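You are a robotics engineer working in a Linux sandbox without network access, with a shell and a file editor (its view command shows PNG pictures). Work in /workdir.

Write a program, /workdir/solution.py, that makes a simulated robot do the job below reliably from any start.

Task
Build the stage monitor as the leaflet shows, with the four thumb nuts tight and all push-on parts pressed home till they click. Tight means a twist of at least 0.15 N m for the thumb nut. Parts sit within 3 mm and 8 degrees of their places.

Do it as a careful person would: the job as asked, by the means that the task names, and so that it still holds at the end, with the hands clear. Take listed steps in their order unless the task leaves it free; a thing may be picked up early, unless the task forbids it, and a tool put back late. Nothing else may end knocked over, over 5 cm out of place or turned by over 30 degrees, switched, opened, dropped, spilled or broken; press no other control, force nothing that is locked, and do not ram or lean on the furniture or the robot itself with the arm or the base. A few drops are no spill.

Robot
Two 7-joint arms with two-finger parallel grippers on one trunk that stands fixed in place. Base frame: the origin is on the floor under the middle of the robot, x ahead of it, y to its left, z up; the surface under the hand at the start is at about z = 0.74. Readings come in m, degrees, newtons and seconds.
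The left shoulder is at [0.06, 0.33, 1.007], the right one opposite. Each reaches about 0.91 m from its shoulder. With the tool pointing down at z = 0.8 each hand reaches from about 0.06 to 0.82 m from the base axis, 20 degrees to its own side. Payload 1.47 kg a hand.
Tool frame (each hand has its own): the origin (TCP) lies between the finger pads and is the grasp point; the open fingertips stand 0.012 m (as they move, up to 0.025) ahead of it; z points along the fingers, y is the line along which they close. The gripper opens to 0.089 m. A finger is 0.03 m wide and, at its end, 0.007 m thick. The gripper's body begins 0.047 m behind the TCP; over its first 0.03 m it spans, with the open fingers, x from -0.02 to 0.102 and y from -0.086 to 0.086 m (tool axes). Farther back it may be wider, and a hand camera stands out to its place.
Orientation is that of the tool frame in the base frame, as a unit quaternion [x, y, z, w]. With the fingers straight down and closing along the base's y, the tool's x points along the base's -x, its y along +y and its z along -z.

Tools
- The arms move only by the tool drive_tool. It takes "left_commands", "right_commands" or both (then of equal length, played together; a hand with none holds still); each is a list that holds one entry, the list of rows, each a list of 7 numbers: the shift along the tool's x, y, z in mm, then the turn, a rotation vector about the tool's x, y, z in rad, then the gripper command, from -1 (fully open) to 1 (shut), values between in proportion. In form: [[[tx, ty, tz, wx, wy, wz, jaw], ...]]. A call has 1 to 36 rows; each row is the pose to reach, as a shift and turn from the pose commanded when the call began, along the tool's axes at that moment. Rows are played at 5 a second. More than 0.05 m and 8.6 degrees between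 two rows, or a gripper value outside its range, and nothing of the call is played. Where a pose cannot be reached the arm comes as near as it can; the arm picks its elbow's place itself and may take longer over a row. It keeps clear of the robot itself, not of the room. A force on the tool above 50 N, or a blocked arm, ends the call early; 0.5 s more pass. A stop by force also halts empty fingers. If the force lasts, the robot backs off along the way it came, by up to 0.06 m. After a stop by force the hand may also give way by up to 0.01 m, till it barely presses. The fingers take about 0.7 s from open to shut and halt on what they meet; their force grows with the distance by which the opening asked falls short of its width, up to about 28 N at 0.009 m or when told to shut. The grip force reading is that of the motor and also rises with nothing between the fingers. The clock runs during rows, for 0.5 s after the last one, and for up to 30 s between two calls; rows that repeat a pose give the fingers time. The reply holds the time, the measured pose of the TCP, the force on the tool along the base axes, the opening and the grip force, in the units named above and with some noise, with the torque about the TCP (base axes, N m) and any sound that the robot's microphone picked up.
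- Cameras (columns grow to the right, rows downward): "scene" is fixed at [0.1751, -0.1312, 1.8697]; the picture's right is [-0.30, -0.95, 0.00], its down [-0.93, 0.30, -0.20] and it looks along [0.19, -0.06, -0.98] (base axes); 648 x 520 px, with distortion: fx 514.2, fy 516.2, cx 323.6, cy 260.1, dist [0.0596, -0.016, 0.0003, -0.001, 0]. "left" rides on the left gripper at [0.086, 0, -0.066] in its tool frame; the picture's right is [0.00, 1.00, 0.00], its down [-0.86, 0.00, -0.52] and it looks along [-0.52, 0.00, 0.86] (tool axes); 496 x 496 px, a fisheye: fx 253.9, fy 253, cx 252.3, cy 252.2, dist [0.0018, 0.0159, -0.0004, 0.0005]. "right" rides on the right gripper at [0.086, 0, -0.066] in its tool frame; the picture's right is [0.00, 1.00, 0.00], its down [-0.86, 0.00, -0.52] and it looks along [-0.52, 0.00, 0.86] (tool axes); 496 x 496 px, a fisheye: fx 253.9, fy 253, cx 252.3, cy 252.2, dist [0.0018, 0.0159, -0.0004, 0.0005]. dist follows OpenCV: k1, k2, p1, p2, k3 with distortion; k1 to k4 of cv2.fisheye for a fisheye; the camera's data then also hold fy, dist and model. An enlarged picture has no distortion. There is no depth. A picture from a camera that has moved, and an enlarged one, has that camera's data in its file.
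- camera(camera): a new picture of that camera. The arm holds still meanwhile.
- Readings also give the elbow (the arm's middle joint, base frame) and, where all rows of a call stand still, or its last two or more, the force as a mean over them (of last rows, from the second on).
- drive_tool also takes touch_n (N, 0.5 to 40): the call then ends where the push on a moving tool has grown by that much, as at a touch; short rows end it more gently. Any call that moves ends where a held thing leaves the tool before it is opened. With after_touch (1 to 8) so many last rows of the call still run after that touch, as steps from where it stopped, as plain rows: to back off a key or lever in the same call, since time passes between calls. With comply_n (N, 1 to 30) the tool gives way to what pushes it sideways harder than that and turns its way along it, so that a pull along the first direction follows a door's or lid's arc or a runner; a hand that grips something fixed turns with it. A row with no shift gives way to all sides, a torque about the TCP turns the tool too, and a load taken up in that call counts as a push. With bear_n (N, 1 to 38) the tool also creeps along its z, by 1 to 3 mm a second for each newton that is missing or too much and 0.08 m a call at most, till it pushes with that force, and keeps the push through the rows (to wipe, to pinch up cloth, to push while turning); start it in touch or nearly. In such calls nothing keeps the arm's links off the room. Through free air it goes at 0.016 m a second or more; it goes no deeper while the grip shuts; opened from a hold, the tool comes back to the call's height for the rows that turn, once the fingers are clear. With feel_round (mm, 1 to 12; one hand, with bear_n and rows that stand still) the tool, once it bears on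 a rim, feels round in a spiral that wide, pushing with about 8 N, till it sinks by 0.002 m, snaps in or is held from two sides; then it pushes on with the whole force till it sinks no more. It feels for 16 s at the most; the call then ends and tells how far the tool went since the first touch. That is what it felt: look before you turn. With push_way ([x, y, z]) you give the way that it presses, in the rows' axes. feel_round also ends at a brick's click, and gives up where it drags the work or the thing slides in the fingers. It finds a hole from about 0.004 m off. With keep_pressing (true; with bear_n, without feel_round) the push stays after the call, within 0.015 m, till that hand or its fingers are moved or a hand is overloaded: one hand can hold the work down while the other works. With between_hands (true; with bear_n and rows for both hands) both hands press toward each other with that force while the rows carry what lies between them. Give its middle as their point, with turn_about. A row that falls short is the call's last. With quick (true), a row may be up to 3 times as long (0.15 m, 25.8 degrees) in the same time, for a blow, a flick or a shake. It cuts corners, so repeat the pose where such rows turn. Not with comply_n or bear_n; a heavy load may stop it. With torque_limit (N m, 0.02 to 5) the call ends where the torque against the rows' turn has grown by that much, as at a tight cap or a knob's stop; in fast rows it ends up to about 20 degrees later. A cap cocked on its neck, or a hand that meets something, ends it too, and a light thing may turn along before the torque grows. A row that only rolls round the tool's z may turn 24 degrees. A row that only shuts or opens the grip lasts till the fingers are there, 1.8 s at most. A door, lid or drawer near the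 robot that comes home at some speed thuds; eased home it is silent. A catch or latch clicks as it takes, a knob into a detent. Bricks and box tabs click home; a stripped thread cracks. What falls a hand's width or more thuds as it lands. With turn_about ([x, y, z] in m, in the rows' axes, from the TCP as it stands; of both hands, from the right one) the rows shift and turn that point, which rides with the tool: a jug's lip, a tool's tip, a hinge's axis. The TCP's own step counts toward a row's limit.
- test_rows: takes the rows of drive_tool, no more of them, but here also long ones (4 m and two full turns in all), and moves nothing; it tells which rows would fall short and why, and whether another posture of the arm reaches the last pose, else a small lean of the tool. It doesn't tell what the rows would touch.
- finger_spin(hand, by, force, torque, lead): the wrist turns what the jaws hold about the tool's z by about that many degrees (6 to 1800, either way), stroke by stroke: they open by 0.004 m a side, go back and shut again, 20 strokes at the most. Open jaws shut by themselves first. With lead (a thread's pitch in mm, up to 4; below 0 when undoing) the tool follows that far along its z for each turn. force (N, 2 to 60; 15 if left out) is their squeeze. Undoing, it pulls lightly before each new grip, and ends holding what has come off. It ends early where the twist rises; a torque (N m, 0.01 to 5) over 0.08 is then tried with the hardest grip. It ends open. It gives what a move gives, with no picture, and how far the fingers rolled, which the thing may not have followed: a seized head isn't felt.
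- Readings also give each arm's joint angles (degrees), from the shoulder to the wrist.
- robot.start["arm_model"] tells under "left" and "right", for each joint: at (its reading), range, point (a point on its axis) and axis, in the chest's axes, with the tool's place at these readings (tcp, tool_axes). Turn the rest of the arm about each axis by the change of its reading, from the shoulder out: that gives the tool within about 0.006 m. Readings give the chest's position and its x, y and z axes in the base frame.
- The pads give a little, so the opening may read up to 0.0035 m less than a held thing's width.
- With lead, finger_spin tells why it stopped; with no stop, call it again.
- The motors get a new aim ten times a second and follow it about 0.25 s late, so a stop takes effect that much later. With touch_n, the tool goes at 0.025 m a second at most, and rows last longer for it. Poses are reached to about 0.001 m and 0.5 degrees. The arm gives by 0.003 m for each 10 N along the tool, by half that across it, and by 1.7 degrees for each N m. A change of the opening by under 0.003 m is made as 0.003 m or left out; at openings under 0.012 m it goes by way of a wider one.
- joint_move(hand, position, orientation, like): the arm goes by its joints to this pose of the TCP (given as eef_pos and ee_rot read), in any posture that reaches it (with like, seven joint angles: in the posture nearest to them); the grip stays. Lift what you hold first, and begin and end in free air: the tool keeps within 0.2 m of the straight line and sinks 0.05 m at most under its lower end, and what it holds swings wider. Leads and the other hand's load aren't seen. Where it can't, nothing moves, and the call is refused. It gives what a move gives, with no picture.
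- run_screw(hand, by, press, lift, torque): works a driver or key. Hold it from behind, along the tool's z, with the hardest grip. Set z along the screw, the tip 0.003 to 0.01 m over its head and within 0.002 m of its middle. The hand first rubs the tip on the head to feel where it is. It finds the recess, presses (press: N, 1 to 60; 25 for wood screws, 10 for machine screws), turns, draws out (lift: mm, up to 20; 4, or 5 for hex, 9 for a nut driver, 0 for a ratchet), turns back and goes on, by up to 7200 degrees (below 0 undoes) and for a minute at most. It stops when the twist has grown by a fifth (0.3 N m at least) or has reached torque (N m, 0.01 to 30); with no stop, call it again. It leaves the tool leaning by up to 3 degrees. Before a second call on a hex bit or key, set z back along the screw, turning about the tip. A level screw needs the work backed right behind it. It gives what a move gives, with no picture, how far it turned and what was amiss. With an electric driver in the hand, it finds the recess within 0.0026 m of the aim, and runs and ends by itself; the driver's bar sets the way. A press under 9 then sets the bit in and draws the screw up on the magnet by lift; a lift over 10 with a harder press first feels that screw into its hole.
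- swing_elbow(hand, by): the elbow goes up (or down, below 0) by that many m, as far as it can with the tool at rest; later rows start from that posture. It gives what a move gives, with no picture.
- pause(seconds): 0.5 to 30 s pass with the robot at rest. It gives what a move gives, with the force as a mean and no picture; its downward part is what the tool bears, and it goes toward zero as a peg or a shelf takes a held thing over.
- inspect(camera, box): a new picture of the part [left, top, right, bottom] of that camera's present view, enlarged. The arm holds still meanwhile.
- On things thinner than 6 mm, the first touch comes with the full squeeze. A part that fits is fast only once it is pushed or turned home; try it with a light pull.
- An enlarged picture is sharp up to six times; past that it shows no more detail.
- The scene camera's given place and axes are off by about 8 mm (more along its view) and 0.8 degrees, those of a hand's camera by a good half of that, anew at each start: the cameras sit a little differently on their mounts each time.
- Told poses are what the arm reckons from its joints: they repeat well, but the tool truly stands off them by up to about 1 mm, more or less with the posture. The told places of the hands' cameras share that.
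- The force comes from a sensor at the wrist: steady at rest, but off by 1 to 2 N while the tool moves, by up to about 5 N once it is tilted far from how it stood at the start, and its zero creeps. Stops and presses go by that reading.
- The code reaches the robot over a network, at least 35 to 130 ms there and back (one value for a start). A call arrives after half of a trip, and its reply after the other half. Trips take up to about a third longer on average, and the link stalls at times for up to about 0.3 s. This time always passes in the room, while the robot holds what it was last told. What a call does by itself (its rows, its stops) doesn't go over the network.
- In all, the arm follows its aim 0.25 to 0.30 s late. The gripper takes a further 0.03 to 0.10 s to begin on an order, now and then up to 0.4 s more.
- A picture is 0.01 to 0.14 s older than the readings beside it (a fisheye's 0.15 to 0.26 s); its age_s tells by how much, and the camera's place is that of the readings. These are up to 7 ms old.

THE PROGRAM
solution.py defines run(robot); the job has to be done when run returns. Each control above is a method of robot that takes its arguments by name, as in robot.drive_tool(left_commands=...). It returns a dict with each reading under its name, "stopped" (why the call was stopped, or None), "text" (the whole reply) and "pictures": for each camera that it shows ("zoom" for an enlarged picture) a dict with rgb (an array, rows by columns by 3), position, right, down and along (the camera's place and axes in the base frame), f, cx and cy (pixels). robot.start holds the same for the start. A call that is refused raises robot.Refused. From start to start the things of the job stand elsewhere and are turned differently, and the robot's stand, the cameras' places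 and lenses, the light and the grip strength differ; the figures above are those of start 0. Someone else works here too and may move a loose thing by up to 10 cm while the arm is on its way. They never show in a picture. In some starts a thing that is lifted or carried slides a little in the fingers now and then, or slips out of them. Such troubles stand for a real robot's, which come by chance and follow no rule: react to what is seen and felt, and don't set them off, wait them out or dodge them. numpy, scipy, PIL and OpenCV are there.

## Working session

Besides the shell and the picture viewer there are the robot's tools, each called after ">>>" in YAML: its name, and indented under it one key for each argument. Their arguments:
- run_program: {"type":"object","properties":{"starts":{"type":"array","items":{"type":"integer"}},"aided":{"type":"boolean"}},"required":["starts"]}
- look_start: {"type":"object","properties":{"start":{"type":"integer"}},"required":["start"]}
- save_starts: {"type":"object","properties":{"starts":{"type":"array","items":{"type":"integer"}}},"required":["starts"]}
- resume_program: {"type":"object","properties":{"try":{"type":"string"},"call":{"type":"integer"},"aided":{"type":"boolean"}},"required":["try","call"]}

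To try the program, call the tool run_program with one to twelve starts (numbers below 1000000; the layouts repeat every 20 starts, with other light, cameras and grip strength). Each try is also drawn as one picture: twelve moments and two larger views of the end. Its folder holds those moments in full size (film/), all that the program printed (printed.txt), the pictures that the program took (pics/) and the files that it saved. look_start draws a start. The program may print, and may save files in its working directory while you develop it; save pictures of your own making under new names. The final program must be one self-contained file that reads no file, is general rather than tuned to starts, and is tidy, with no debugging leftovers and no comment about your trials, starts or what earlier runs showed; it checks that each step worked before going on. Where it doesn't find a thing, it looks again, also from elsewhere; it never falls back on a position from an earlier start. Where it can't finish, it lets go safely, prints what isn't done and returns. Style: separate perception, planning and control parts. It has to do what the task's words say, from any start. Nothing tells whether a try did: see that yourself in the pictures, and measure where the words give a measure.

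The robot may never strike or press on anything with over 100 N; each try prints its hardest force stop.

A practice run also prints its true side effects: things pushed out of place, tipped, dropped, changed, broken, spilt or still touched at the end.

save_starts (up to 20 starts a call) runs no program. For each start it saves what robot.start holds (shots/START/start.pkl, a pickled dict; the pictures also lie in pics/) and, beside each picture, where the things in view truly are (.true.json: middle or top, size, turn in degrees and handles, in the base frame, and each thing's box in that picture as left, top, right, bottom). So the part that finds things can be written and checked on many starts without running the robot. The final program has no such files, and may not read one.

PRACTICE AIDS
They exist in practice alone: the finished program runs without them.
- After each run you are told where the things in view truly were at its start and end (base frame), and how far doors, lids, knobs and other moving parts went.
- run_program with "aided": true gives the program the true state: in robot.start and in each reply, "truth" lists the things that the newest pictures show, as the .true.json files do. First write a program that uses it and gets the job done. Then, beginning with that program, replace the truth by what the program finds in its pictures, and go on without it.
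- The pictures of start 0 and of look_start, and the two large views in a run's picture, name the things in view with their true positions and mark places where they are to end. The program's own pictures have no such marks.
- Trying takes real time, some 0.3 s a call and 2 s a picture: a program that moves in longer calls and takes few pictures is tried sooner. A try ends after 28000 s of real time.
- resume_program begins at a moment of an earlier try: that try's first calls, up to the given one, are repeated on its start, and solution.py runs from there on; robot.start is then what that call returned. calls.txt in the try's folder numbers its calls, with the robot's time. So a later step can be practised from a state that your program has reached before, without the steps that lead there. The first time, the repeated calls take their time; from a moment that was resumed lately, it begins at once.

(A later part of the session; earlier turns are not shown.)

```bash
cd /workdir; wc -l src/*.py dev/src_016/*.py; cat src/a_geometry.py src/b_things.py
```

```text
   111 src/a_geometry.py
   326 src/b_things.py
   201 src/c1_view.py
   121 src/c2_find.py
   159 src/c3_bench.py
    84 src/d1_kin.py
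   298 src/d2_plan.py
   127 src/e_hand.py
    92 src/f_scout.py
   265 src/g_job.py
   111 dev/src_016/a_geometry.py
   286 dev/src_016/b_things.py
   195 dev/src_016/c1_view.py
   120 dev/src_016/c2_find.py
   161 dev/src_016/c3_bench.py
    84 dev/src_016/d1_kin.py
   298 dev/src_016/d2_plan.py
   127 dev/src_016/e_hand.py
    92 dev/src_016/f_scout.py
   265 dev/src_016/g_job.py
  3523 total
"""Builds the stage monitor of the leaflet with a two-armed robot.

Sections: geometry, the things of the job, perception, planning, control, the job.
Lengths are in metres and angles in degrees unless a name or a factor says otherwise.
"""
import itertools
from dataclasses import dataclass, replace
from functools import cache, cached_property

import cv2
import numpy as np
from scipy import ndimage
from scipy.spatial import ConvexHull
from scipy.spatial.transform import Rotation

# ======================================================================================
# Geometry
# ======================================================================================

MM = 1e-3
UP = np.array([0.0, 0.0, 1.0])


def unit(vectors):
    vectors = np.asarray(vectors, float)
    return vectors / np.maximum(np.linalg.norm(vectors, axis=-1, keepdims=True), 1e-12)


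def turn(rotvec):
    """Rotation matrix of a rotation vector in radians."""
    return cv2.Rodrigues(np.asarray(rotvec, float))[0]


def turn_z(angle):
    return turn(UP * np.radians(angle))


def turn_onto(a, b):
    """The shortest rotation that takes the direction a to the direction b."""
    axis = np.cross(a, b)
    if np.linalg.norm(axis) < 1e-9:
        axis = np.cross(a, np.roll(a, 1) + [0.3, -0.2, 0.1])
    return turn(unit(axis) * np.radians(angle_between(a, b)))


def angle_between(a, b):
    return np.degrees(np.arccos(np.clip(unit(a) @ unit(b), -1, 1)))


def bearing(vector):
    return np.degrees(np.arctan2(vector[1], vector[0]))


def wrap(angle):
    return (angle + 180) % 360 - 180


def facing(heading, tilt=0.0, roll=0.0):
    """Tool axes with the fingers down and the camera's side toward the heading.

    A positive tilt raises the camera's side; roll leans the tool along its closing line.
    """
    down = turn_z(heading) @ np.diag([1.0, -1.0, -1.0])
    return down @ Rotation.from_euler("yx", [tilt, roll], degrees=True).as_matrix()


class Pose:
    """A place and axes; calling it maps points from its own frame to the outer one."""

    def __init__(self, p=(0, 0, 0), R=np.eye(3)):
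        self.p, self.R = np.array(p, float), np.array(R, float)

    def __call__(self, points):
        return np.asarray(points) @ self.R.T + self.p

    def __matmul__(self, other):
        return Pose(self(other.p), self.R @ other.R)

    def local(self, points):
        return (np.asarray(points) - self.p) @ self.R

    def inverse(self):
        return Pose(-self.p @ self.R, self.R.T)

    def shifted(self, shift):
        return Pose(self.p + shift, self.R)

    def at_height(self, z):
        return Pose([self.p[0], self.p[1], z], self.R)

    def nudged(self, twist):
        """Shifted by twist[:3] and turned by twist[3:], both along its own axes."""
        return self @ Pose(twist[:3], turn(twist[3:6]))

    @property
    def axis(self):
        return self.R[:, 2]

    @property
    def heading(self):
        return bearing(self.R[:, 0])


def line(start, goal, step, swing=8.0):
    """Evenly spaced poses that lead from start to goal."""
    twist = Rotation.from_matrix(start.R.T @ goal.R).as_rotvec()
    count = max(np.linalg.norm(goal.p - start.p) / step, np.degrees(np.linalg.norm(twist)) / swing)
    shares = np.linspace(0, 1, int(count) + 2)[1:]
    return [Pose(start.p + (goal.p - start.p) * s, start.R @ turn(twist * s)) for s in shares]


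# ======================================================================================
# The things of the job
# ======================================================================================

TABLE = 0.74
CABINET_TOP = TABLE + 0.1
TRAY_FLOOR = TABLE + 0.005
WOOD = np.array([195.0, 155.0, 105.0])  # pictures are balanced so that the baffle has this colour


@dataclass(frozen=True)
class Tone:
    """Turns colours into a number that is high on one material; 0.1 is a faint step."""
    measure: object
    least: float = -9.0  # the material never reads lower than this
    signed: bool = True  # if not, there are three numbers, and any change in them counts

    def __neg__(self):
        return Tone(lambda rgb: -self.measure(rgb))


def hue(weights, least):
    """A tone that does not depend on brightness."""
    return Tone(lambda rgb: rgb @ np.float32(weights) / (rgb.sum(-1) + 30), least)


ANY = Tone(lambda rgb: np.log(rgb + 20) / 2, signed=False)
DARK = Tone(lambda rgb: -np.log(rgb.max(-1) + 15) / 2, -2.42)
PALE = Tone(lambda rgb: np.log(rgb.min(-1) + 15) / 2, 2.2)
GLEAM = Tone(lambda rgb: np.maximum(PALE.measure(rgb), 2.33) * 1.5, 3.5)
WOODY = Tone(lambda rgb: rgb @ np.float32([1, 0, -0.5]) / 120, 0.2)
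BLUE = hue((0, -1.5, 1.5), 0.1)
RED = hue((1.3, -1.6, 0.3), 0.15)
YELLOW = hue((0.5, 1, -1.5), 0.2)
TEAL = hue((-1.6, 0.8, 0.8), 0.08)


# Shapes are convex pieces, each given by its corners; their arguments are in millimetres.
def ring(radius, z, x=0, y=0, count=48):
    a = np.linspace(0, 2 * np.pi, count, endpoint=False)
    return np.c_[x + radius * np.cos(a), y + radius * np.sin(a), np.full(count, z)] * MM


def drum(*profile, x=0, y=0):
    """A body of revolution through (radius, height) pairs."""
    return np.vstack([ring(radius, z, x, y) for radius, z in profile])


def block(xs, ys, zs):
    return np.array(list(itertools.product(xs, ys, zs))) * MM


def rod(start, end, radius):
    circle = ring(radius, 0, count=16) @ turn_onto(UP, np.subtract(end, start)).T
    return np.vstack([circle + np.array(point) * MM for point in (start, end)])


def lugged_plate(*heights):
    """The outline that gasket and woofer share."""
    return np.vstack([ring(radius, z, x, y) for z in heights
                      for x, y, radius in [(0, 0, 58), *((x, y, 9) for x, y in LUGS)]])


def bent_bar(radius, foot):
    bend = [(60 + 12 * np.cos(a), 0, 29 + 12 * np.sin(a)) for a in np.linspace(0, np.pi / 2, 3)]
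    path = [(72, 0, foot), *bend]
    path += [(-x, y, z) for x, y, z in path[::-1]]
    return [rod(start, end, radius) for start, end in zip(path, path[1:])]


@dataclass
class Patch:
    """Convex pieces whose joint outline shows in a tone."""
    tone: Tone
    pieces: list
    behind: list = ()  # pieces that may hide some of that outline
    slack: float = 1.0  # above 1 for a gleam, whose edges shift with the light
    side: int = 0  # 1 if it shows only from above its top, -1 if only from below that

    def shows_to(self, eye):
        return self.side * (eye[2] - self.pieces[0][:, 2].max()) >= 0


@dataclass(eq=False)
class Kind:
    """A kind of thing, in its own frame: the origin under its middle, z up as it is fitted."""
    name: str
    patches: list
    solid: list
    lying: list = ()  # other patches, if it looks different on its side
    count: int = 1
    grain: float = 1.3 * MM  # the pixel size at which it is searched for
    symmetry: float = 0  # the turn about z that leaves it alike; 0 for a round thing
    rests: list = ((0, 0),)  # how it is laid out: (tilt about x, mm that a rack lifts it)
    tumbles: list = ((45, 0), (90, 0), (135, 0), (180, 0))  # how it may lie after a fall
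    least_support: float = 0.55  # of its outline, for it to be believed
    hold: tuple = ()  # the point, in mm, on which the pads close
    headings: tuple = (0,)  # of the tool as it holds, beyond those that symmetry gives
    width: float = 0  # of what the pads close on
    depth: float = 4.5 * MM  # how far the fingertips reach past the hold
    seats: list = ()  # in mm: a part's places on the cabinet, or a tray's places for the bars
    entry: float = 0  # how far above its seat it begins to engage
    leeway: float = 0  # how far above its seat it may be let go
    proud: float = MM  # how far above its seat it rests till it is fastened
    press_gap: float = None  # the opening at which the fingertips bear on its top
    clicks: bool = False
    side: str = "right"  # of the cabinet, where it is looked for first

    def looks(self, pose):
        return self.lying if self.lying and pose.axis[2] < 0.7 else self.patches

    @cached_property
    def corners(self):
        return np.vstack(self.solid)

    @cached_property
    def middle(self):
        return (self.corners.min(0) + self.corners.max(0)) / 2

    @cached_property
    def core(self):
        """The middle of its longest piece."""
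        return max(self.solid, key=lambda piece: np.ptp(piece, axis=0).max()).mean(0)

    @cached_property
    def size(self):
        return np.linalg.norm(self.corners - self.middle, axis=1).max()

    @cached_property
    def seated(self):
        """The kind as it shows in its seat, without what the baffle hides."""
        floor = (-1, -1, -self.seats[0][2] * MM)
        return replace(self, patches=[
            replace(patch, pieces=[np.maximum(piece, floor) for piece in patch.pieces])
            for patch in self.patches])


@dataclass(eq=False)
class Thing:
    kind: Kind
    pose: Pose
    support: float = 1.0  # the share of its outline that the pictures bear out

    @property
    def middle(self):
        return self.pose(self.kind.middle)

    @property
    def tilt(self):
        return angle_between(self.pose.axis, UP)

    @property
    def pieces(self):
        return [self.pose(piece) for piece in self.kind.solid]

    @property
    def top(self):
        """The middle of its highest part."""
        corners = self.pose(self.kind.corners)
        return corners[corners[:, 2] > corners[:, 2].max() - 0.5 * MM].mean(0)

    def covers(self, points):
        """Which points lie within its extent as seen from above."""
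        local, corners = self.pose.local(points)[..., :2], self.kind.corners[:, :2]
        return ((local > corners.min(0)) & (local < corners.max(0))).all(-1)


LUGS = [(-45, -45), (45, 45), (-45, 45), (45, -45)]
STUDS = [(x, y + 62) for x, y in LUGS]
CORNER_PINS = [(-79, -134), (79, -134), (79, 134), (-79, 134)]
HOLES = [(0, 62, 49), (0, -60, 20.5), (-62, -82, 16.2), (62, -82, 16.2), (-66, -14, 5.2),
         (-72, 39, 4.2), (-72, 85, 4.2), (72, 39, 4.2), (72, 85, 4.2)]

CABINET = Kind(
    "cabinet", grain=4 * MM, symmetry=360,
    patches=[Patch(WOODY, [block((-95, 95), (-150, 150), (0,))]),
             *(Patch(-WOODY, [ring(r, 0, x, y)]) for x, y, r in HOLES)],
    solid=[block((-95, 95), (-150, 150), (-100, 0)), drum((3, 0), (3, 12.5), y=-124),
           *(drum((2.5, 0), (2.5, 17), x=x, y=y) for x, y in STUDS),
           *(drum((4, 0), (4, 8.5), x=x, y=y) for x, y in CORNER_PINS)])

# The leaflet is a tent card; its origin is the middle of the foot that faces the robot.
LEAFLET = Kind("leaflet", [], [block((x - 3, 270), (-215, 215), (0, 2 * x + 40))
                               for x in range(0, 130, 20)])
# In the cabinet's frame: the strip of table that is worked on, and the far left corner, which
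# the hands keep out of.
WORK_AREA = Kind("work area", [], [block((-240, 360), (-650, 490), (0,))])
KEEP_OUT = np.array([(140, 455, 600), (370, 250, 600), (900, 250, 600), (140, 900, 600)]) * MM


def tray(name, tone, racks, seats=()):
    rims = [*(block((-160, 160), (y * 119, y * 125), (0, 12)) for y in (-1, 1)),
            *(block((x * 154, x * 160), (-125, 125), (0, 12)) for x in (-1, 1))]
    return Kind(name, [Patch(tone, [block((-160, 160), (-125, 125), (0, 11))]),
                       *(Patch(-tone, [rack]) for rack in racks)],
                [block((-160, 160), (-125, 125), (0, 5)), *rims, *racks],
                grain=4 * MM, symmetry=360, seats=seats)


TRAYS = {
    "right": tray("teal tray", TEAL, [block((15, 45), (-100, -70), (5, 24))]),
    "left": tray("yellow tray", YELLOW,
                 [*(block((x - 11, x + 11), (-107, -37), (5, 19)) for x in (-27, 117)),
                  *(block((x - 4, x + 4), (-22, 114), (5, 13)) for x in (-104, -49))],
                 seats=[(45, -50.3, 8), (45, -92.3, 8)])}

TUBE_SOLID = [drum((15, 0), (16, 3), (16, 49)), drum((21, 48.5), (21, 58.5))]
TUBE = Kind(
    "port tube", [Patch(DARK, TUBE_SOLID)], TUBE_SOLID, count=2, grain=2.5 * MM,
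    rests=[(0, 0), (84, 0), (180, 0)], tumbles=[(60, 0), (110, 0)],
    hold=(0, 0, 53.5), width=42 * MM, seats=[(-62, -82, -48.5), (62, -82, -48.5)],
    entry=48.5 * MM, leeway=23 * MM, press_gap=30 * MM, clicks=True)

GASKET = Kind(
    "gasket",
    [Patch(RED, [lugged_plate(0, 5)]), Patch(-RED, [ring(48, 5)]),
     *(Patch(ANY, [ring(3.3, 5, x, y)]) for x, y in LUGS)],
    [lugged_plate(0, 5)], grain=2.5 * MM, symmetry=90, rests=[(0, 0), (0, 8)],
    tumbles=[(20, 0), (40, 0)], least_support=0.45,
    hold=(0, 51.5, 2.5), headings=(0, 180), width=11 * MM, depth=3.5 * MM,
    seats=[(0, 62, 0)], entry=17 * MM, leeway=3 * MM, side="left")

WOOFER_PLUG = drum((11, 45), (11, 64), (8, 71), (2, 74))
WOOFER = Kind(
    "woofer",
    [Patch(DARK, [lugged_plate(47, 50)]), Patch(YELLOW, [ring(38.2, 49.7)], [WOOFER_PLUG]),
     *(Patch(ANY, [ring(3.3, 50, x, y)], [WOOFER_PLUG]) for x, y in LUGS)],
    [lugged_plate(46, 50), drum((30, 0), (46, 46)), WOOFER_PLUG], grain=2.5 * MM, symmetry=90,
    tumbles=[(20, 0), (40, 0), (60, 0)], least_support=0.45,
    hold=(0, 0, 58), headings=range(0, 90, 15), width=22 * MM, depth=6 * MM,
    seats=[(0, 62, -41)], entry=41 * MM, leeway=2 * MM, side="left")

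NUT_SOLID = [drum((10, 0), (10, 10.8), (9.5, 11.7))]
NUT = Kind(
    "thumb nut",
    [*(Patch(ANY, [ring(radius, z)], side=side)
       for z, side in ((11.7, 1), (0, -1)) for radius in (9.6, 2.7)), Patch(ANY, NUT_SOLID)],
    NUT_SOLID, count=4, grain=1.1 * MM, tumbles=[(45, 0), (90, 0)],
    hold=(0, 0, 7.5), width=21 * MM, depth=4 * MM, seats=[(x, y, 8.5) for x, y in STUDS],
    entry=8.5 * MM, leeway=4.5 * MM, proud=4.4 * MM, press_gap=0)

TWEETER_BODY = drum((18.5, 0), (18.5, 17.5))
TWEETER_FLANGE = drum((25, 17.5), (25, 28), (23.7, 29.7))
TWEETER = Kind(
    "tweeter",
    [Patch(ANY, [ring(23.7, 29.7)], side=1),
     Patch(DARK, [drum((12, 29.7), (10.4, 32.2), (6, 35), (0.5, 36))], side=1),
     Patch(DARK, [TWEETER_BODY], [TWEETER_FLANGE * (1.04, 1.04, 1)], side=1),
     Patch(DARK, [TWEETER_BODY], side=-1), Patch(ANY, [TWEETER_FLANGE], [TWEETER_BODY], side=-1)],
    [TWEETER_BODY, TWEETER_FLANGE], grain=1.8 * MM,
    tumbles=[(35, 0), (70, 0), (100, 0), (135, 0), (170, 0)],
    hold=(0, 0, 24), width=50 * MM, depth=5 * MM, seats=[(0, -60, -19)], entry=19 * MM,
    leeway=8 * MM, press_gap=32 * MM, clicks=True)

HORN_SOLID = [drum((28.8, 0), (29, 24.2))]
HORN = Kind(
    "horn", [Patch(BLUE, HORN_SOLID)], HORN_SOLID, grain=2 * MM, hold=(0, 0, 16),
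    width=58 * MM, depth=7 * MM, seats=[(0, -60, 0)], entry=16 * MM, leeway=6 * MM,
    proud=2 * MM, press_gap=47 * MM, clicks=True)

BAR_SOLID = [*bent_bar(5, 13), *(drum((2, 0), (4, 4), (4, 11), x=x) for x in (-72, 72)),
             *(drum((7, 11), (7, 13), x=x) for x in (-72, 72))]
BAR = Kind(
    "guard bar",
    [Patch(ANY, BAR_SOLID[3:4], BAR_SOLID[2:5:2]),
     Patch(ANY, [*BAR_SOLID[:3], BAR_SOLID[10]], BAR_SOLID[3:4]),
     Patch(ANY, [*BAR_SOLID[4:7], BAR_SOLID[9]], BAR_SOLID[3:4])],
    BAR_SOLID, count=2, grain=2 * MM, symmetry=180,
    lying=[Patch(GLEAM, bent_bar(2.7, 3), slack=2), Patch(ANY, BAR_SOLID[7:], BAR_SOLID[:7], 1.3)],
    rests=[(94, 0), (110, 0)], tumbles=[(70, 0), (130, 0)], least_support=0.4,
    hold=(30, 0, 41), headings=(0, 180), width=10 * MM, depth=7 * MM,
    seats=[(0, 39, -11), (0, 85, -11)], entry=11 * MM, leeway=6 * MM, proud=1.5 * MM,
    press_gap=0, clicks=True, side="left")

FUSE_CAP, FUSE_STEM = drum((8.5, 18.2), (8.5, 32)), drum((3, 0), (5, 3), (5, 18.2))
FUSE = Kind(
    "fuse", [Patch(RED, [FUSE_CAP]), Patch(ANY, [FUSE_STEM], [drum((9.5, 17.2), (9.5, 32))])],
    [FUSE_CAP, FUSE_STEM], rests=[(0, 1), (88, 0)], tumbles=[(60, 0), (110, 0), (180, 0)],
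    least_support=0.62, hold=(0, 0, 25), width=17 * MM, seats=[(-66, -14, -18)],
    entry=18 * MM, leeway=9 * MM, proud=6.5 * MM, press_gap=0, clicks=True)

KNOB_SOLID = [drum((11.5, 0), (11.5, 16.3))]
KNOB = Kind(
    "level knob",
    [Patch(PALE, [ring(11.4, 16.3)], side=1), Patch(ANY, KNOB_SOLID),
     *(Patch(ANY, [ring(radius, 0)], side=-1) for radius in (11.4, 3.3))], KNOB_SOLID,
    hold=(0, 0, 10), width=23 * MM, depth=5 * MM, seats=[(0, -124, 2)],
    entry=10.5 * MM, leeway=4 * MM, proud=1.5 * MM, press_gap=0, clicks=True)

BUMPER_SOLID = [drum((11.1, 0), (11, 8.5), (10.7, 13.3), (4, 16))]
BUMPER = Kind(
    "bumper", [Patch(DARK, BUMPER_SOLID)], BUMPER_SOLID, count=4, least_support=0.62,
    hold=(0, 0, 8), width=22 * MM, seats=[(x, y, 0) for x, y in CORNER_PINS],
    entry=8.5 * MM, leeway=2.5 * MM, press_gap=0, clicks=True)

LEAFLET_ORDER = [TUBE, GASKET, WOOFER, NUT, TWEETER, HORN, BAR, FUSE, KNOB, BUMPER]
SEARCH_ORDER = [WOOFER, GASKET, BAR, HORN, TUBE, TWEETER, FUSE, NUT, KNOB, BUMPER]

FULL_GAP = 0.0889
LENS = np.array([0.086, 0, -0.066])  # in the tool's frame, as are the pieces below
HAND_BODY = [
    np.vstack([block((-22, 27), (-54, 54), (-45,)), block((-40, 40), (-50, 50), (-150,))]),
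    drum((42, -150), (42, -185)), drum((42, -185), (60, -215), (60, -290)),
    block((-61, -30), (-22, 22), (-79, -122)),
    np.vstack([block((68, 108), (-19, 19), (-80,)), block((92,), (-19, 19), (-62, -102)),
               block((35,), (-8, 8), (-112, -130))])]


def fingertip(gap):
    """How far the fingertips stand ahead of the TCP; they swing on 55 mm links."""
    return np.sqrt(0.055 ** 2 - (gap / 2 - 0.009) ** 2) - 0.03


def finger_pieces(gap):
    """Convex pieces that cover both fingers."""
    y, z = gap / 2 / MM, fingertip(gap) / MM
    pad = block((-15, 15), (y, y + 7), (z, z - 42))
    backing = block((-9, 9), (y, y + 14), (z - 8, z - 42))
    inner_link = np.vstack([block((-16, 16), (y + 2, y + 16), (z - 40,)),
                            block((-16, 16), (10, 28), (-60,))])
    outer_link = np.vstack([block((-8, 8), (y + 6, y + 18), (z - 42,)),
                            block((-8, 8), (40, 54 + 0.75 * y), (z - 66, z - 82))])
    return [piece * (1, side, 1) for piece in (pad, backing, inner_link, outer_link)
            for side in (1, -1)]
```

```bash
cd /workdir; cat src/c1_view.py; cat src/c2_find.py
```

```text
# ======================================================================================
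# Perception
# ======================================================================================

class View:
    """One picture of a hand's camera, with the lens and the fingers that show in it."""

    def __init__(self, picture, tool, gap, mount, gains):
        axes = np.transpose([picture["right"], picture["down"], picture["along"]])
        told = Pose(picture["position"], Rotation.from_matrix(axes).as_matrix())
        self.tool, self.camera = tool, told.nudged(mount)
        self.gap, self.gains, self.rgb = gap, np.float32(gains), picture["rgb"]
        self.focal = np.array([picture["f"], picture.get("fy", picture["f"])])
        self.centre = np.array([picture["cx"], picture["cy"]])
        self.fisheye = picture["dist"] if picture.get("model") == "fisheye" else None

    def pixels(self, points):
        """Where points given in the camera's frame appear."""
        if self.fisheye is None:
            return points[..., :2] / np.maximum(points[..., 2:], 1e-6) * self.focal + self.centre
        radius = np.maximum(np.hypot(points[..., 0], points[..., 1]), 1e-9)
        angle = np.arctan2(radius, points[..., 2])
        bent = angle * np.polyval([*self.fisheye[::-1], 1], angle ** 2)
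        return points[..., :2] * (bent / radius)[..., None] * self.focal + self.centre

    def project(self, points):
        return self.pixels(self.camera.local(points))

    def colours(self, pixels):
        """Balanced colours at a 2-D array of pixels."""
        return cv2.remap(self.rgb, np.float32(pixels), None, cv2.INTER_LINEAR) * self.gains

    def frames(self, pixels):
        """Which pixels lie in the picture."""
        inside = ((pixels > 1) & (pixels < np.array(self.rgb.shape[1::-1]) - 2)).all(-1)
        if self.fisheye is not None:
            inside &= np.linalg.norm((pixels - self.centre) / self.focal, axis=-1) < 1.05
        return inside

    def unhidden(self, points, margin=1.5 * MM):
        """Which points, given in the camera's frame, are clear of the hand itself."""
        to_camera = self.camera.inverse() @ self.tool
        flat = points[..., :2] / np.maximum(points[..., 2:], 1e-6)
        clear = flat[..., 1] < 0.7
        for piece in map(to_camera, finger_pieces(self.gap)):
            clear &= beyond_hull(piece[:, :2] / piece[:, 2:], flat) > margin / 0.11
        return clear


def beyond_hull(corners, points):
    """About how far 2-D points lie outside the convex hull of corners; below 0 within it."""
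    hull = corners[cv2.convexHull(np.float32(corners), returnPoints=False)[:, 0]]
    normals = unit(np.roll(hull, -1, 0) - hull) @ [[0, -1], [1, 0]]
    return (points @ normals.T - (hull * normals).sum(1)).max(-1)


def outline(pieces, eye, spacing, behind=()):
    """Points on the silhouette of convex pieces, and the outward direction at each."""
    middle = np.vstack(pieces).mean(0)
    sight = Pose(eye, turn_onto(UP, unit(middle - eye)))
    step = spacing / np.linalg.norm(middle - eye)

    def flatten(points):
        local = sight.local(points)
        return local[:, :2] / np.maximum(local[:, 2:], 1e-3)

    flats, found = [flatten(piece) for piece in (*pieces, *behind)], []
    for piece, flat in zip(pieces, flats):
        order = cv2.convexHull(np.float32(flat), returnPoints=False)[:, 0]
        order = np.r_[order, order[0]]
        sides = np.diff(flat[order], axis=0)
        run = np.r_[0, np.cumsum(np.linalg.norm(sides, axis=1))]
        count = int(np.clip(run[-1] / step, 16, 120))
        at = (np.arange(count) + 0.5) * run[-1] / count
        points = np.transpose([np.interp(at, run, column) for column in piece[order].T])
        side = np.searchsorted(run, at) - 1
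        normals = unit(sides[side]) @ [[0, -1], [1, 0]]
        outside = flatten(points) + normals * step * 0.4
        keep = np.ones(count, bool)
        for other in flats:
            if other is not flat:
                keep &= beyond_hull(other, outside) > 0
        outward = unit(np.cross(points - eye, np.diff(piece[order], axis=0)[side]))
        outward *= np.sign((outward * (normals @ sight.R.T[:2])).sum(1))[:, None]
        found.append(np.c_[points, outward][keep])
    found = np.vstack(found)
    return found[:, :3], found[:, 3:]


class Edges:
    """The edges that a view shows near the outlines of patches that stand at a given pose."""

    def __init__(self, view, patches, seen, reach):
        self.view = view
        found = [self.search(patch, seen, reach) for patch in patches
                 if patch.shows_to(seen.inverse().p)]
        self.points, self.normals, self.levels, self.found = map(np.concatenate, zip(*found))
        self.weights = np.concatenate([np.full(len(f[0]), 1 / (len(f[0]) + 30)) for f in found])

    def search(self, patch, seen, reach):
        view = self.view
        points, outward = outline(patch.pieces, seen.inverse().p, 1.2 * MM, patch.behind)
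        here, outward = seen(points), outward @ seen.R.T
        pixels = view.pixels(here)
        across = (view.pixels(here + outward * 1e-4) - pixels) / 1e-4
        keep = view.frames(pixels) & view.unhidden(here)
        points, pixels, across = points[keep], pixels[keep], across[keep]
        if not len(points):
            return points, pixels, np.zeros(0), np.zeros(0, bool)
        along = view.pixels(here[keep] + np.cross(unit(here), outward)[keep] * 1e-4) - pixels
        normals = unit(along) @ [[0, -1], [1, 0]]
        normals /= (normals * across).sum(1)[:, None]
        pixel = 1 / np.median(np.linalg.norm(across, axis=1))
        step = max(0.6 * pixel, reach / 16)
        reach = max(reach, 2.5 * pixel, 1.2 * MM * patch.slack)
        offsets = np.arange(-reach - 3 * step, reach + 3.5 * step, step)
        probes = pixels[:, None] + offsets[:, None] * across[:, None]
        rgb = sum(view.colours(probes + k * unit(along)[:, None]) for k in (-1.5, 0, 1.5)) / 3
        rgb = ndimage.gaussian_filter1d(rgb, 1.3, axis=1, mode="nearest")
        drop = -np.gradient(patch.tone.measure(rgb), axis=1) * 4
        if not patch.tone.signed:
            drop = np.linalg.norm(drop, axis=-1)
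        inner = drop[:, 1:-1]
        peaks = (inner >= drop[:, :-2]) & (inner > drop[:, 2:]) & (inner > 0.06)
        peaks &= view.frames(probes[:, 1:-1])
        merit = peaks * inner / (1 + (offsets[1:-1] / reach) ** 2 * 2)
        best, rows = merit.argmax(1) + 1, np.arange(len(points))
        before, top, after = (drop[rows, best + k] for k in (-1, 0, 1))
        shift = 0.5 * (before - after) / np.minimum(before - 2 * top + after, -1e-9)
        levels = (pixels * normals).sum(1) + offsets[best] + np.clip(shift, -1, 1) * step
        return points, normals / patch.slack, levels / patch.slack, peaks.any(1)

    def misses(self, seen):
        """How far each outline point lies outside its edge; a miss of 1 m where it has none."""
        pixels = self.view.pixels(seen(self.points))
        return np.where(self.found, (pixels * self.normals).sum(1) - self.levels, 1.0)

    def support(self, seen):
        """The share of the visible outline that lies on an edge; small patches count more."""
        tolerance = 0.7 * np.maximum(np.linalg.norm(seen(self.points), axis=1) / self.view.focal[0], MM)
        return (abs(self.misses(seen)) < tolerance) @ self.weights / max(self.weights.sum(), 0.3)


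def fit_outlines(patches, views, place, spread, reach):
    """Finds the x for which place(view, x), a pose in the camera's frame, fits all views.

    spread holds how far each entry of x may be from 0. Gives x and, for each view, the
    share of the visible outline that lies on an edge.
    """
    spread = np.array(spread, float)
    x, moves = np.zeros(len(spread)), np.diag(spread)[spread > 0]
    reaches = [reach]
    while reaches[-1] > 1.3 * MM or len(reaches) < 3:
        reaches.append(max(reaches[-1] * 0.6, 1.2 * MM))
    for reach in reaches:
        edges = [Edges(view, patches, place(view, x), reach) for view in views]

        def misses(x):
            return np.concatenate([e.misses(place(e.view, x)) for e in edges])

        miss = misses(x)
        J = np.transpose([(misses(x + move * 1e-3) - miss) * 1e3 for move in moves])
        so_far, step = x[spread > 0] / spread[spread > 0], np.zeros(len(moves))
        for scale in reach * np.array([1, 0.5, 0.3, 0.2, 0.2]):
            weights = (miss < 0.5) / (1 + ((miss + J @ step) / scale) ** 2) ** 2 / (5 * scale) ** 2
            step = -np.linalg.solve(J.T * weights @ J + np.eye(len(moves)),
                                    J.T * weights @ miss + so_far)
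        x = x + step @ moves
    return x, np.array([e.support(place(e.view, x)) for e in edges])


def adjust(thing, views, pivot, spread, reach):
    """The thing fitted to the views; spread is in mm and degrees, along and about the pivot's axes."""
    offset = pivot.inverse() @ thing.pose
    x, support = fit_outlines(thing.kind.looks(thing.pose), views,
                              lambda view, x: view.camera.inverse() @ pivot.nudged(x) @ offset,
                              np.r_[np.array(spread[:3]) * MM, np.radians(spread[3:])], reach)
    return Thing(thing.kind, pivot.nudged(x) @ offset, min(support.mean(), support[-1]))


def best(things):
    return max(things, key=lambda thing: thing.support)


def calibrate(views, cabinet, spread):
    """The camera's offset on its mount, and the cabinet's pose, from views at several headings."""
    def place(view, x):
        return view.camera.nudged(x[:6]).inverse() @ cabinet.nudged(x[6:])

    spreads = [0.01] * 3 + [0.02] * 3 + [spread, spread, 0, 0, 0, spread * 10]
    x, support = fit_outlines(CABINET.patches, views, place, spreads, 14 * MM)
    return x[:6], cabinet.nudged(x[6:]), support


def colour_gains(view, cabinet):
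    """Channel gains that give the baffle its usual colour."""
    points = cabinet(block(np.arange(-85, 86, 5), np.arange(-40, 6, 5), (0,)))
    pixels = view.project(points[view.unhidden(view.camera.local(points), 0.005)])
    return np.float32(view.gains * WOOD / np.median(view.colours(pixels[None])[0], axis=0))


def plan_view(view, centre, half, grain):
    """The picture laid on the level plane through centre, and where it shows that plane."""
    count = int(np.ceil(half / grain))
    ticks = (np.arange(4 * count + 2) - 2 * count - 0.5) * grain / 2
    x, y = np.meshgrid(ticks, ticks)
    points = view.camera.local(centre + np.dstack([x, y, np.zeros_like(x)]))
    pixels = view.pixels(points)
    rgb = cv2.resize(view.colours(pixels), None, fx=0.5, fy=0.5, interpolation=cv2.INTER_AREA)
    return rgb, view.frames(pixels[::2, ::2]) & view.unhidden(points[::2, ::2], 5 * MM)


def edge_directions(rgb, tone):
    """Per pixel a complex number of size up to 1: the way out of the tone's material.

    Where the tone has no sign, the two sides are alike, so the angle is doubled.
    """
    layers = np.maximum(tone.measure(rgb), tone.least)
    down, right = np.gradient(cv2.GaussianBlur(np.float32(layers), (0, 0), 1.1), axis=(0, 1))
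    slope = -(right + 1j * down)
    if not tone.signed:
        squared = (slope ** 2).mean(-1)
        return squared / (abs(squared) + 0.012 ** 2)
    return slope / np.hypot(abs(slope), 0.02)


def resting_poses(kind, rest, centre):
    """The kind in every heading, with its middle over centre, at rest on the level of centre."""
    tilt, lift = rest
    span = 360 if tilt % 180 else kind.symmetry
    count = int(np.ceil(np.radians(span) * kind.size / (2.4 * kind.grain))) or 1
    for yaw in np.arange(count) * span / count:
        R = turn_z(yaw) @ turn([np.radians(tilt), 0, 0])
        foot = 0 if kind is CABINET else (kind.corners @ R.T)[:, 2].min()
        yield Pose(centre - np.r_[(R @ kind.middle)[:2], foot - lift * MM], R)


def stencils(kind, pose, eye, plane, wing):
    """By tone, the edge directions that the kind would show in a plan view round plane."""
    def laid_flat(points):
        points = pose(points)
        flat = eye + (points - eye) * (plane[2] - eye[2]) / (points[:, 2:] - eye[2]) - plane
        return (flat[:, 0] + 1j * flat[:, 1]) / kind.grain

    patches = [patch for patch in kind.looks(pose) if patch.shows_to(pose.local(eye))]
    drawn = {patch.tone: np.zeros((2 * wing + 1,) * 2, complex) for patch in patches}
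    for patch in patches:
        points, outward = outline(patch.pieces, pose.local(eye), kind.grain, patch.behind)
        at = laid_flat(points)
        along = laid_flat(points + np.cross(unit(points - pose.local(eye)), outward) * MM) - at
        cells = [np.clip(np.rint(v).astype(int) + wing, 0, 2 * wing) for v in (at.imag, at.real)]
        across = 1j * along / abs(along)
        np.add.at(drawn[patch.tone], tuple(cells), across if patch.tone.signed else across ** 2)
    total = sum(abs(stencil).sum() for stencil in drawn.values())
    return {tone: stencil / total for tone, stencil in drawn.items()}


def two_layers(image):
    return np.float32(np.dstack([image.real, image.imag]))


def match(kind, view, centre, radius, least, rests=None):
    """Guesses at the kind in the square round centre whose outlines score at least so much."""
    plane = centre + UP * max(kind.middle[2], 0)
    wing = int(1.5 * kind.size / kind.grain) + 2
    rgb, shown = plan_view(view, plane, radius + wing * kind.grain, kind.grain)
    main = kind.patches[0].tone
    if main.signed and (shown & (main.measure(rgb) > main.least + 0.08)).sum() < 20:
        return []
    fields = {tone: two_layers(edge_directions(rgb, tone) * shown)
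              for tone in {patch.tone for patch in (*kind.patches, *kind.lying)}}
    guesses = []
    for rest in rests or kind.rests:
        poses = list(resting_poses(kind, rest, centre))
        scores = np.array([
            sum(cv2.matchTemplate(fields[tone], two_layers(stencil), cv2.TM_CCORR)
                for tone, stencil in stencils(kind, pose, view.camera.p, plane, wing).items())
            for pose in poses])
        peaks = scores >= ndimage.maximum_filter(scores, (9, 7, 7), mode=("wrap", "nearest", "nearest"))
        for k, i, j in np.argwhere(peaks & (scores > least)):
            shift = (np.array([j, i]) - scores.shape[1] // 2) * kind.grain
            guesses.append(Thing(kind, poses[k].shifted([*shift, 0]), scores[k, i, j]))
    return sorted(guesses, key=lambda guess: -guess.support)


def refine(thing, views, reach, rise=1.5):
    """A thing at rest, fitted to the views; it may be higher or lower than thought by rise mm."""
    lean = 8 if 15 < thing.tilt < 165 else 1 if thing.kind.hold else 0
    return adjust(thing, views, Pose(thing.middle), (10, 10, rise, lean, lean, 8), reach)


def identify(kind, view, point, level):
    """Fits of the kind, at rest on that level, where a close view shows the point; best first."""
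    fits, ray = [], point - view.camera.p
    for rest in kind.rests:
        height = next(resting_poses(kind, rest, UP * level))(kind.middle)[2]
        centre = point + ray * (height - point[2]) / ray[2]
        guesses = match(kind, view, np.r_[centre[:2], level], 0.008 + kind.size / 5, 0.2, [rest])
        fits += [refine(guess, [view], 2.2 * kind.grain) for guess in guesses[:3]
                 if guess.support > guesses[0].support - 0.15]
    return sorted(fits, key=lambda thing: (thing.tilt > 165) * 0.1 - thing.support)


def find_leaflet(views, cabinet):
    """The room taken by the leaflet that stands behind the cabinet, known by its white margins."""
    grain, half = 4 * MM, 0.32
    centre = cabinet.at_height(TABLE).p + (0.14 + half, 0, 0)
    margins = False
    for view in views:
        rgb, shown = plan_view(view, centre, half, grain)
        level = rgb.min(-1)
        grey = shown & (level > 0.8 * rgb.max(-1)) & (level > 0.6 * WOOD.min())
        busy = cv2.morphologyEx(np.log(level + 20), cv2.MORPH_GRADIENT, np.ones((3, 3))) > 0.15
        margins |= grey & busy & (level > 1.25 * cv2.morphologyEx(level, cv2.MORPH_OPEN, np.ones((9, 9))))
    groups = ndimage.label(ndimage.binary_dilation(margins, iterations=2))[0] * margins
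    sizes = np.bincount(groups.ravel())[1:]
    if not len(sizes) or sizes.max() < 300:
        return []
    hull = cv2.convexHull(cv2.findNonZero(np.uint8(groups == sizes.argmax() + 1)))[:, 0]
    return [centre + np.c_[(hull - len(margins) // 2) * grain, np.full(len(hull), 0.4)]]
```

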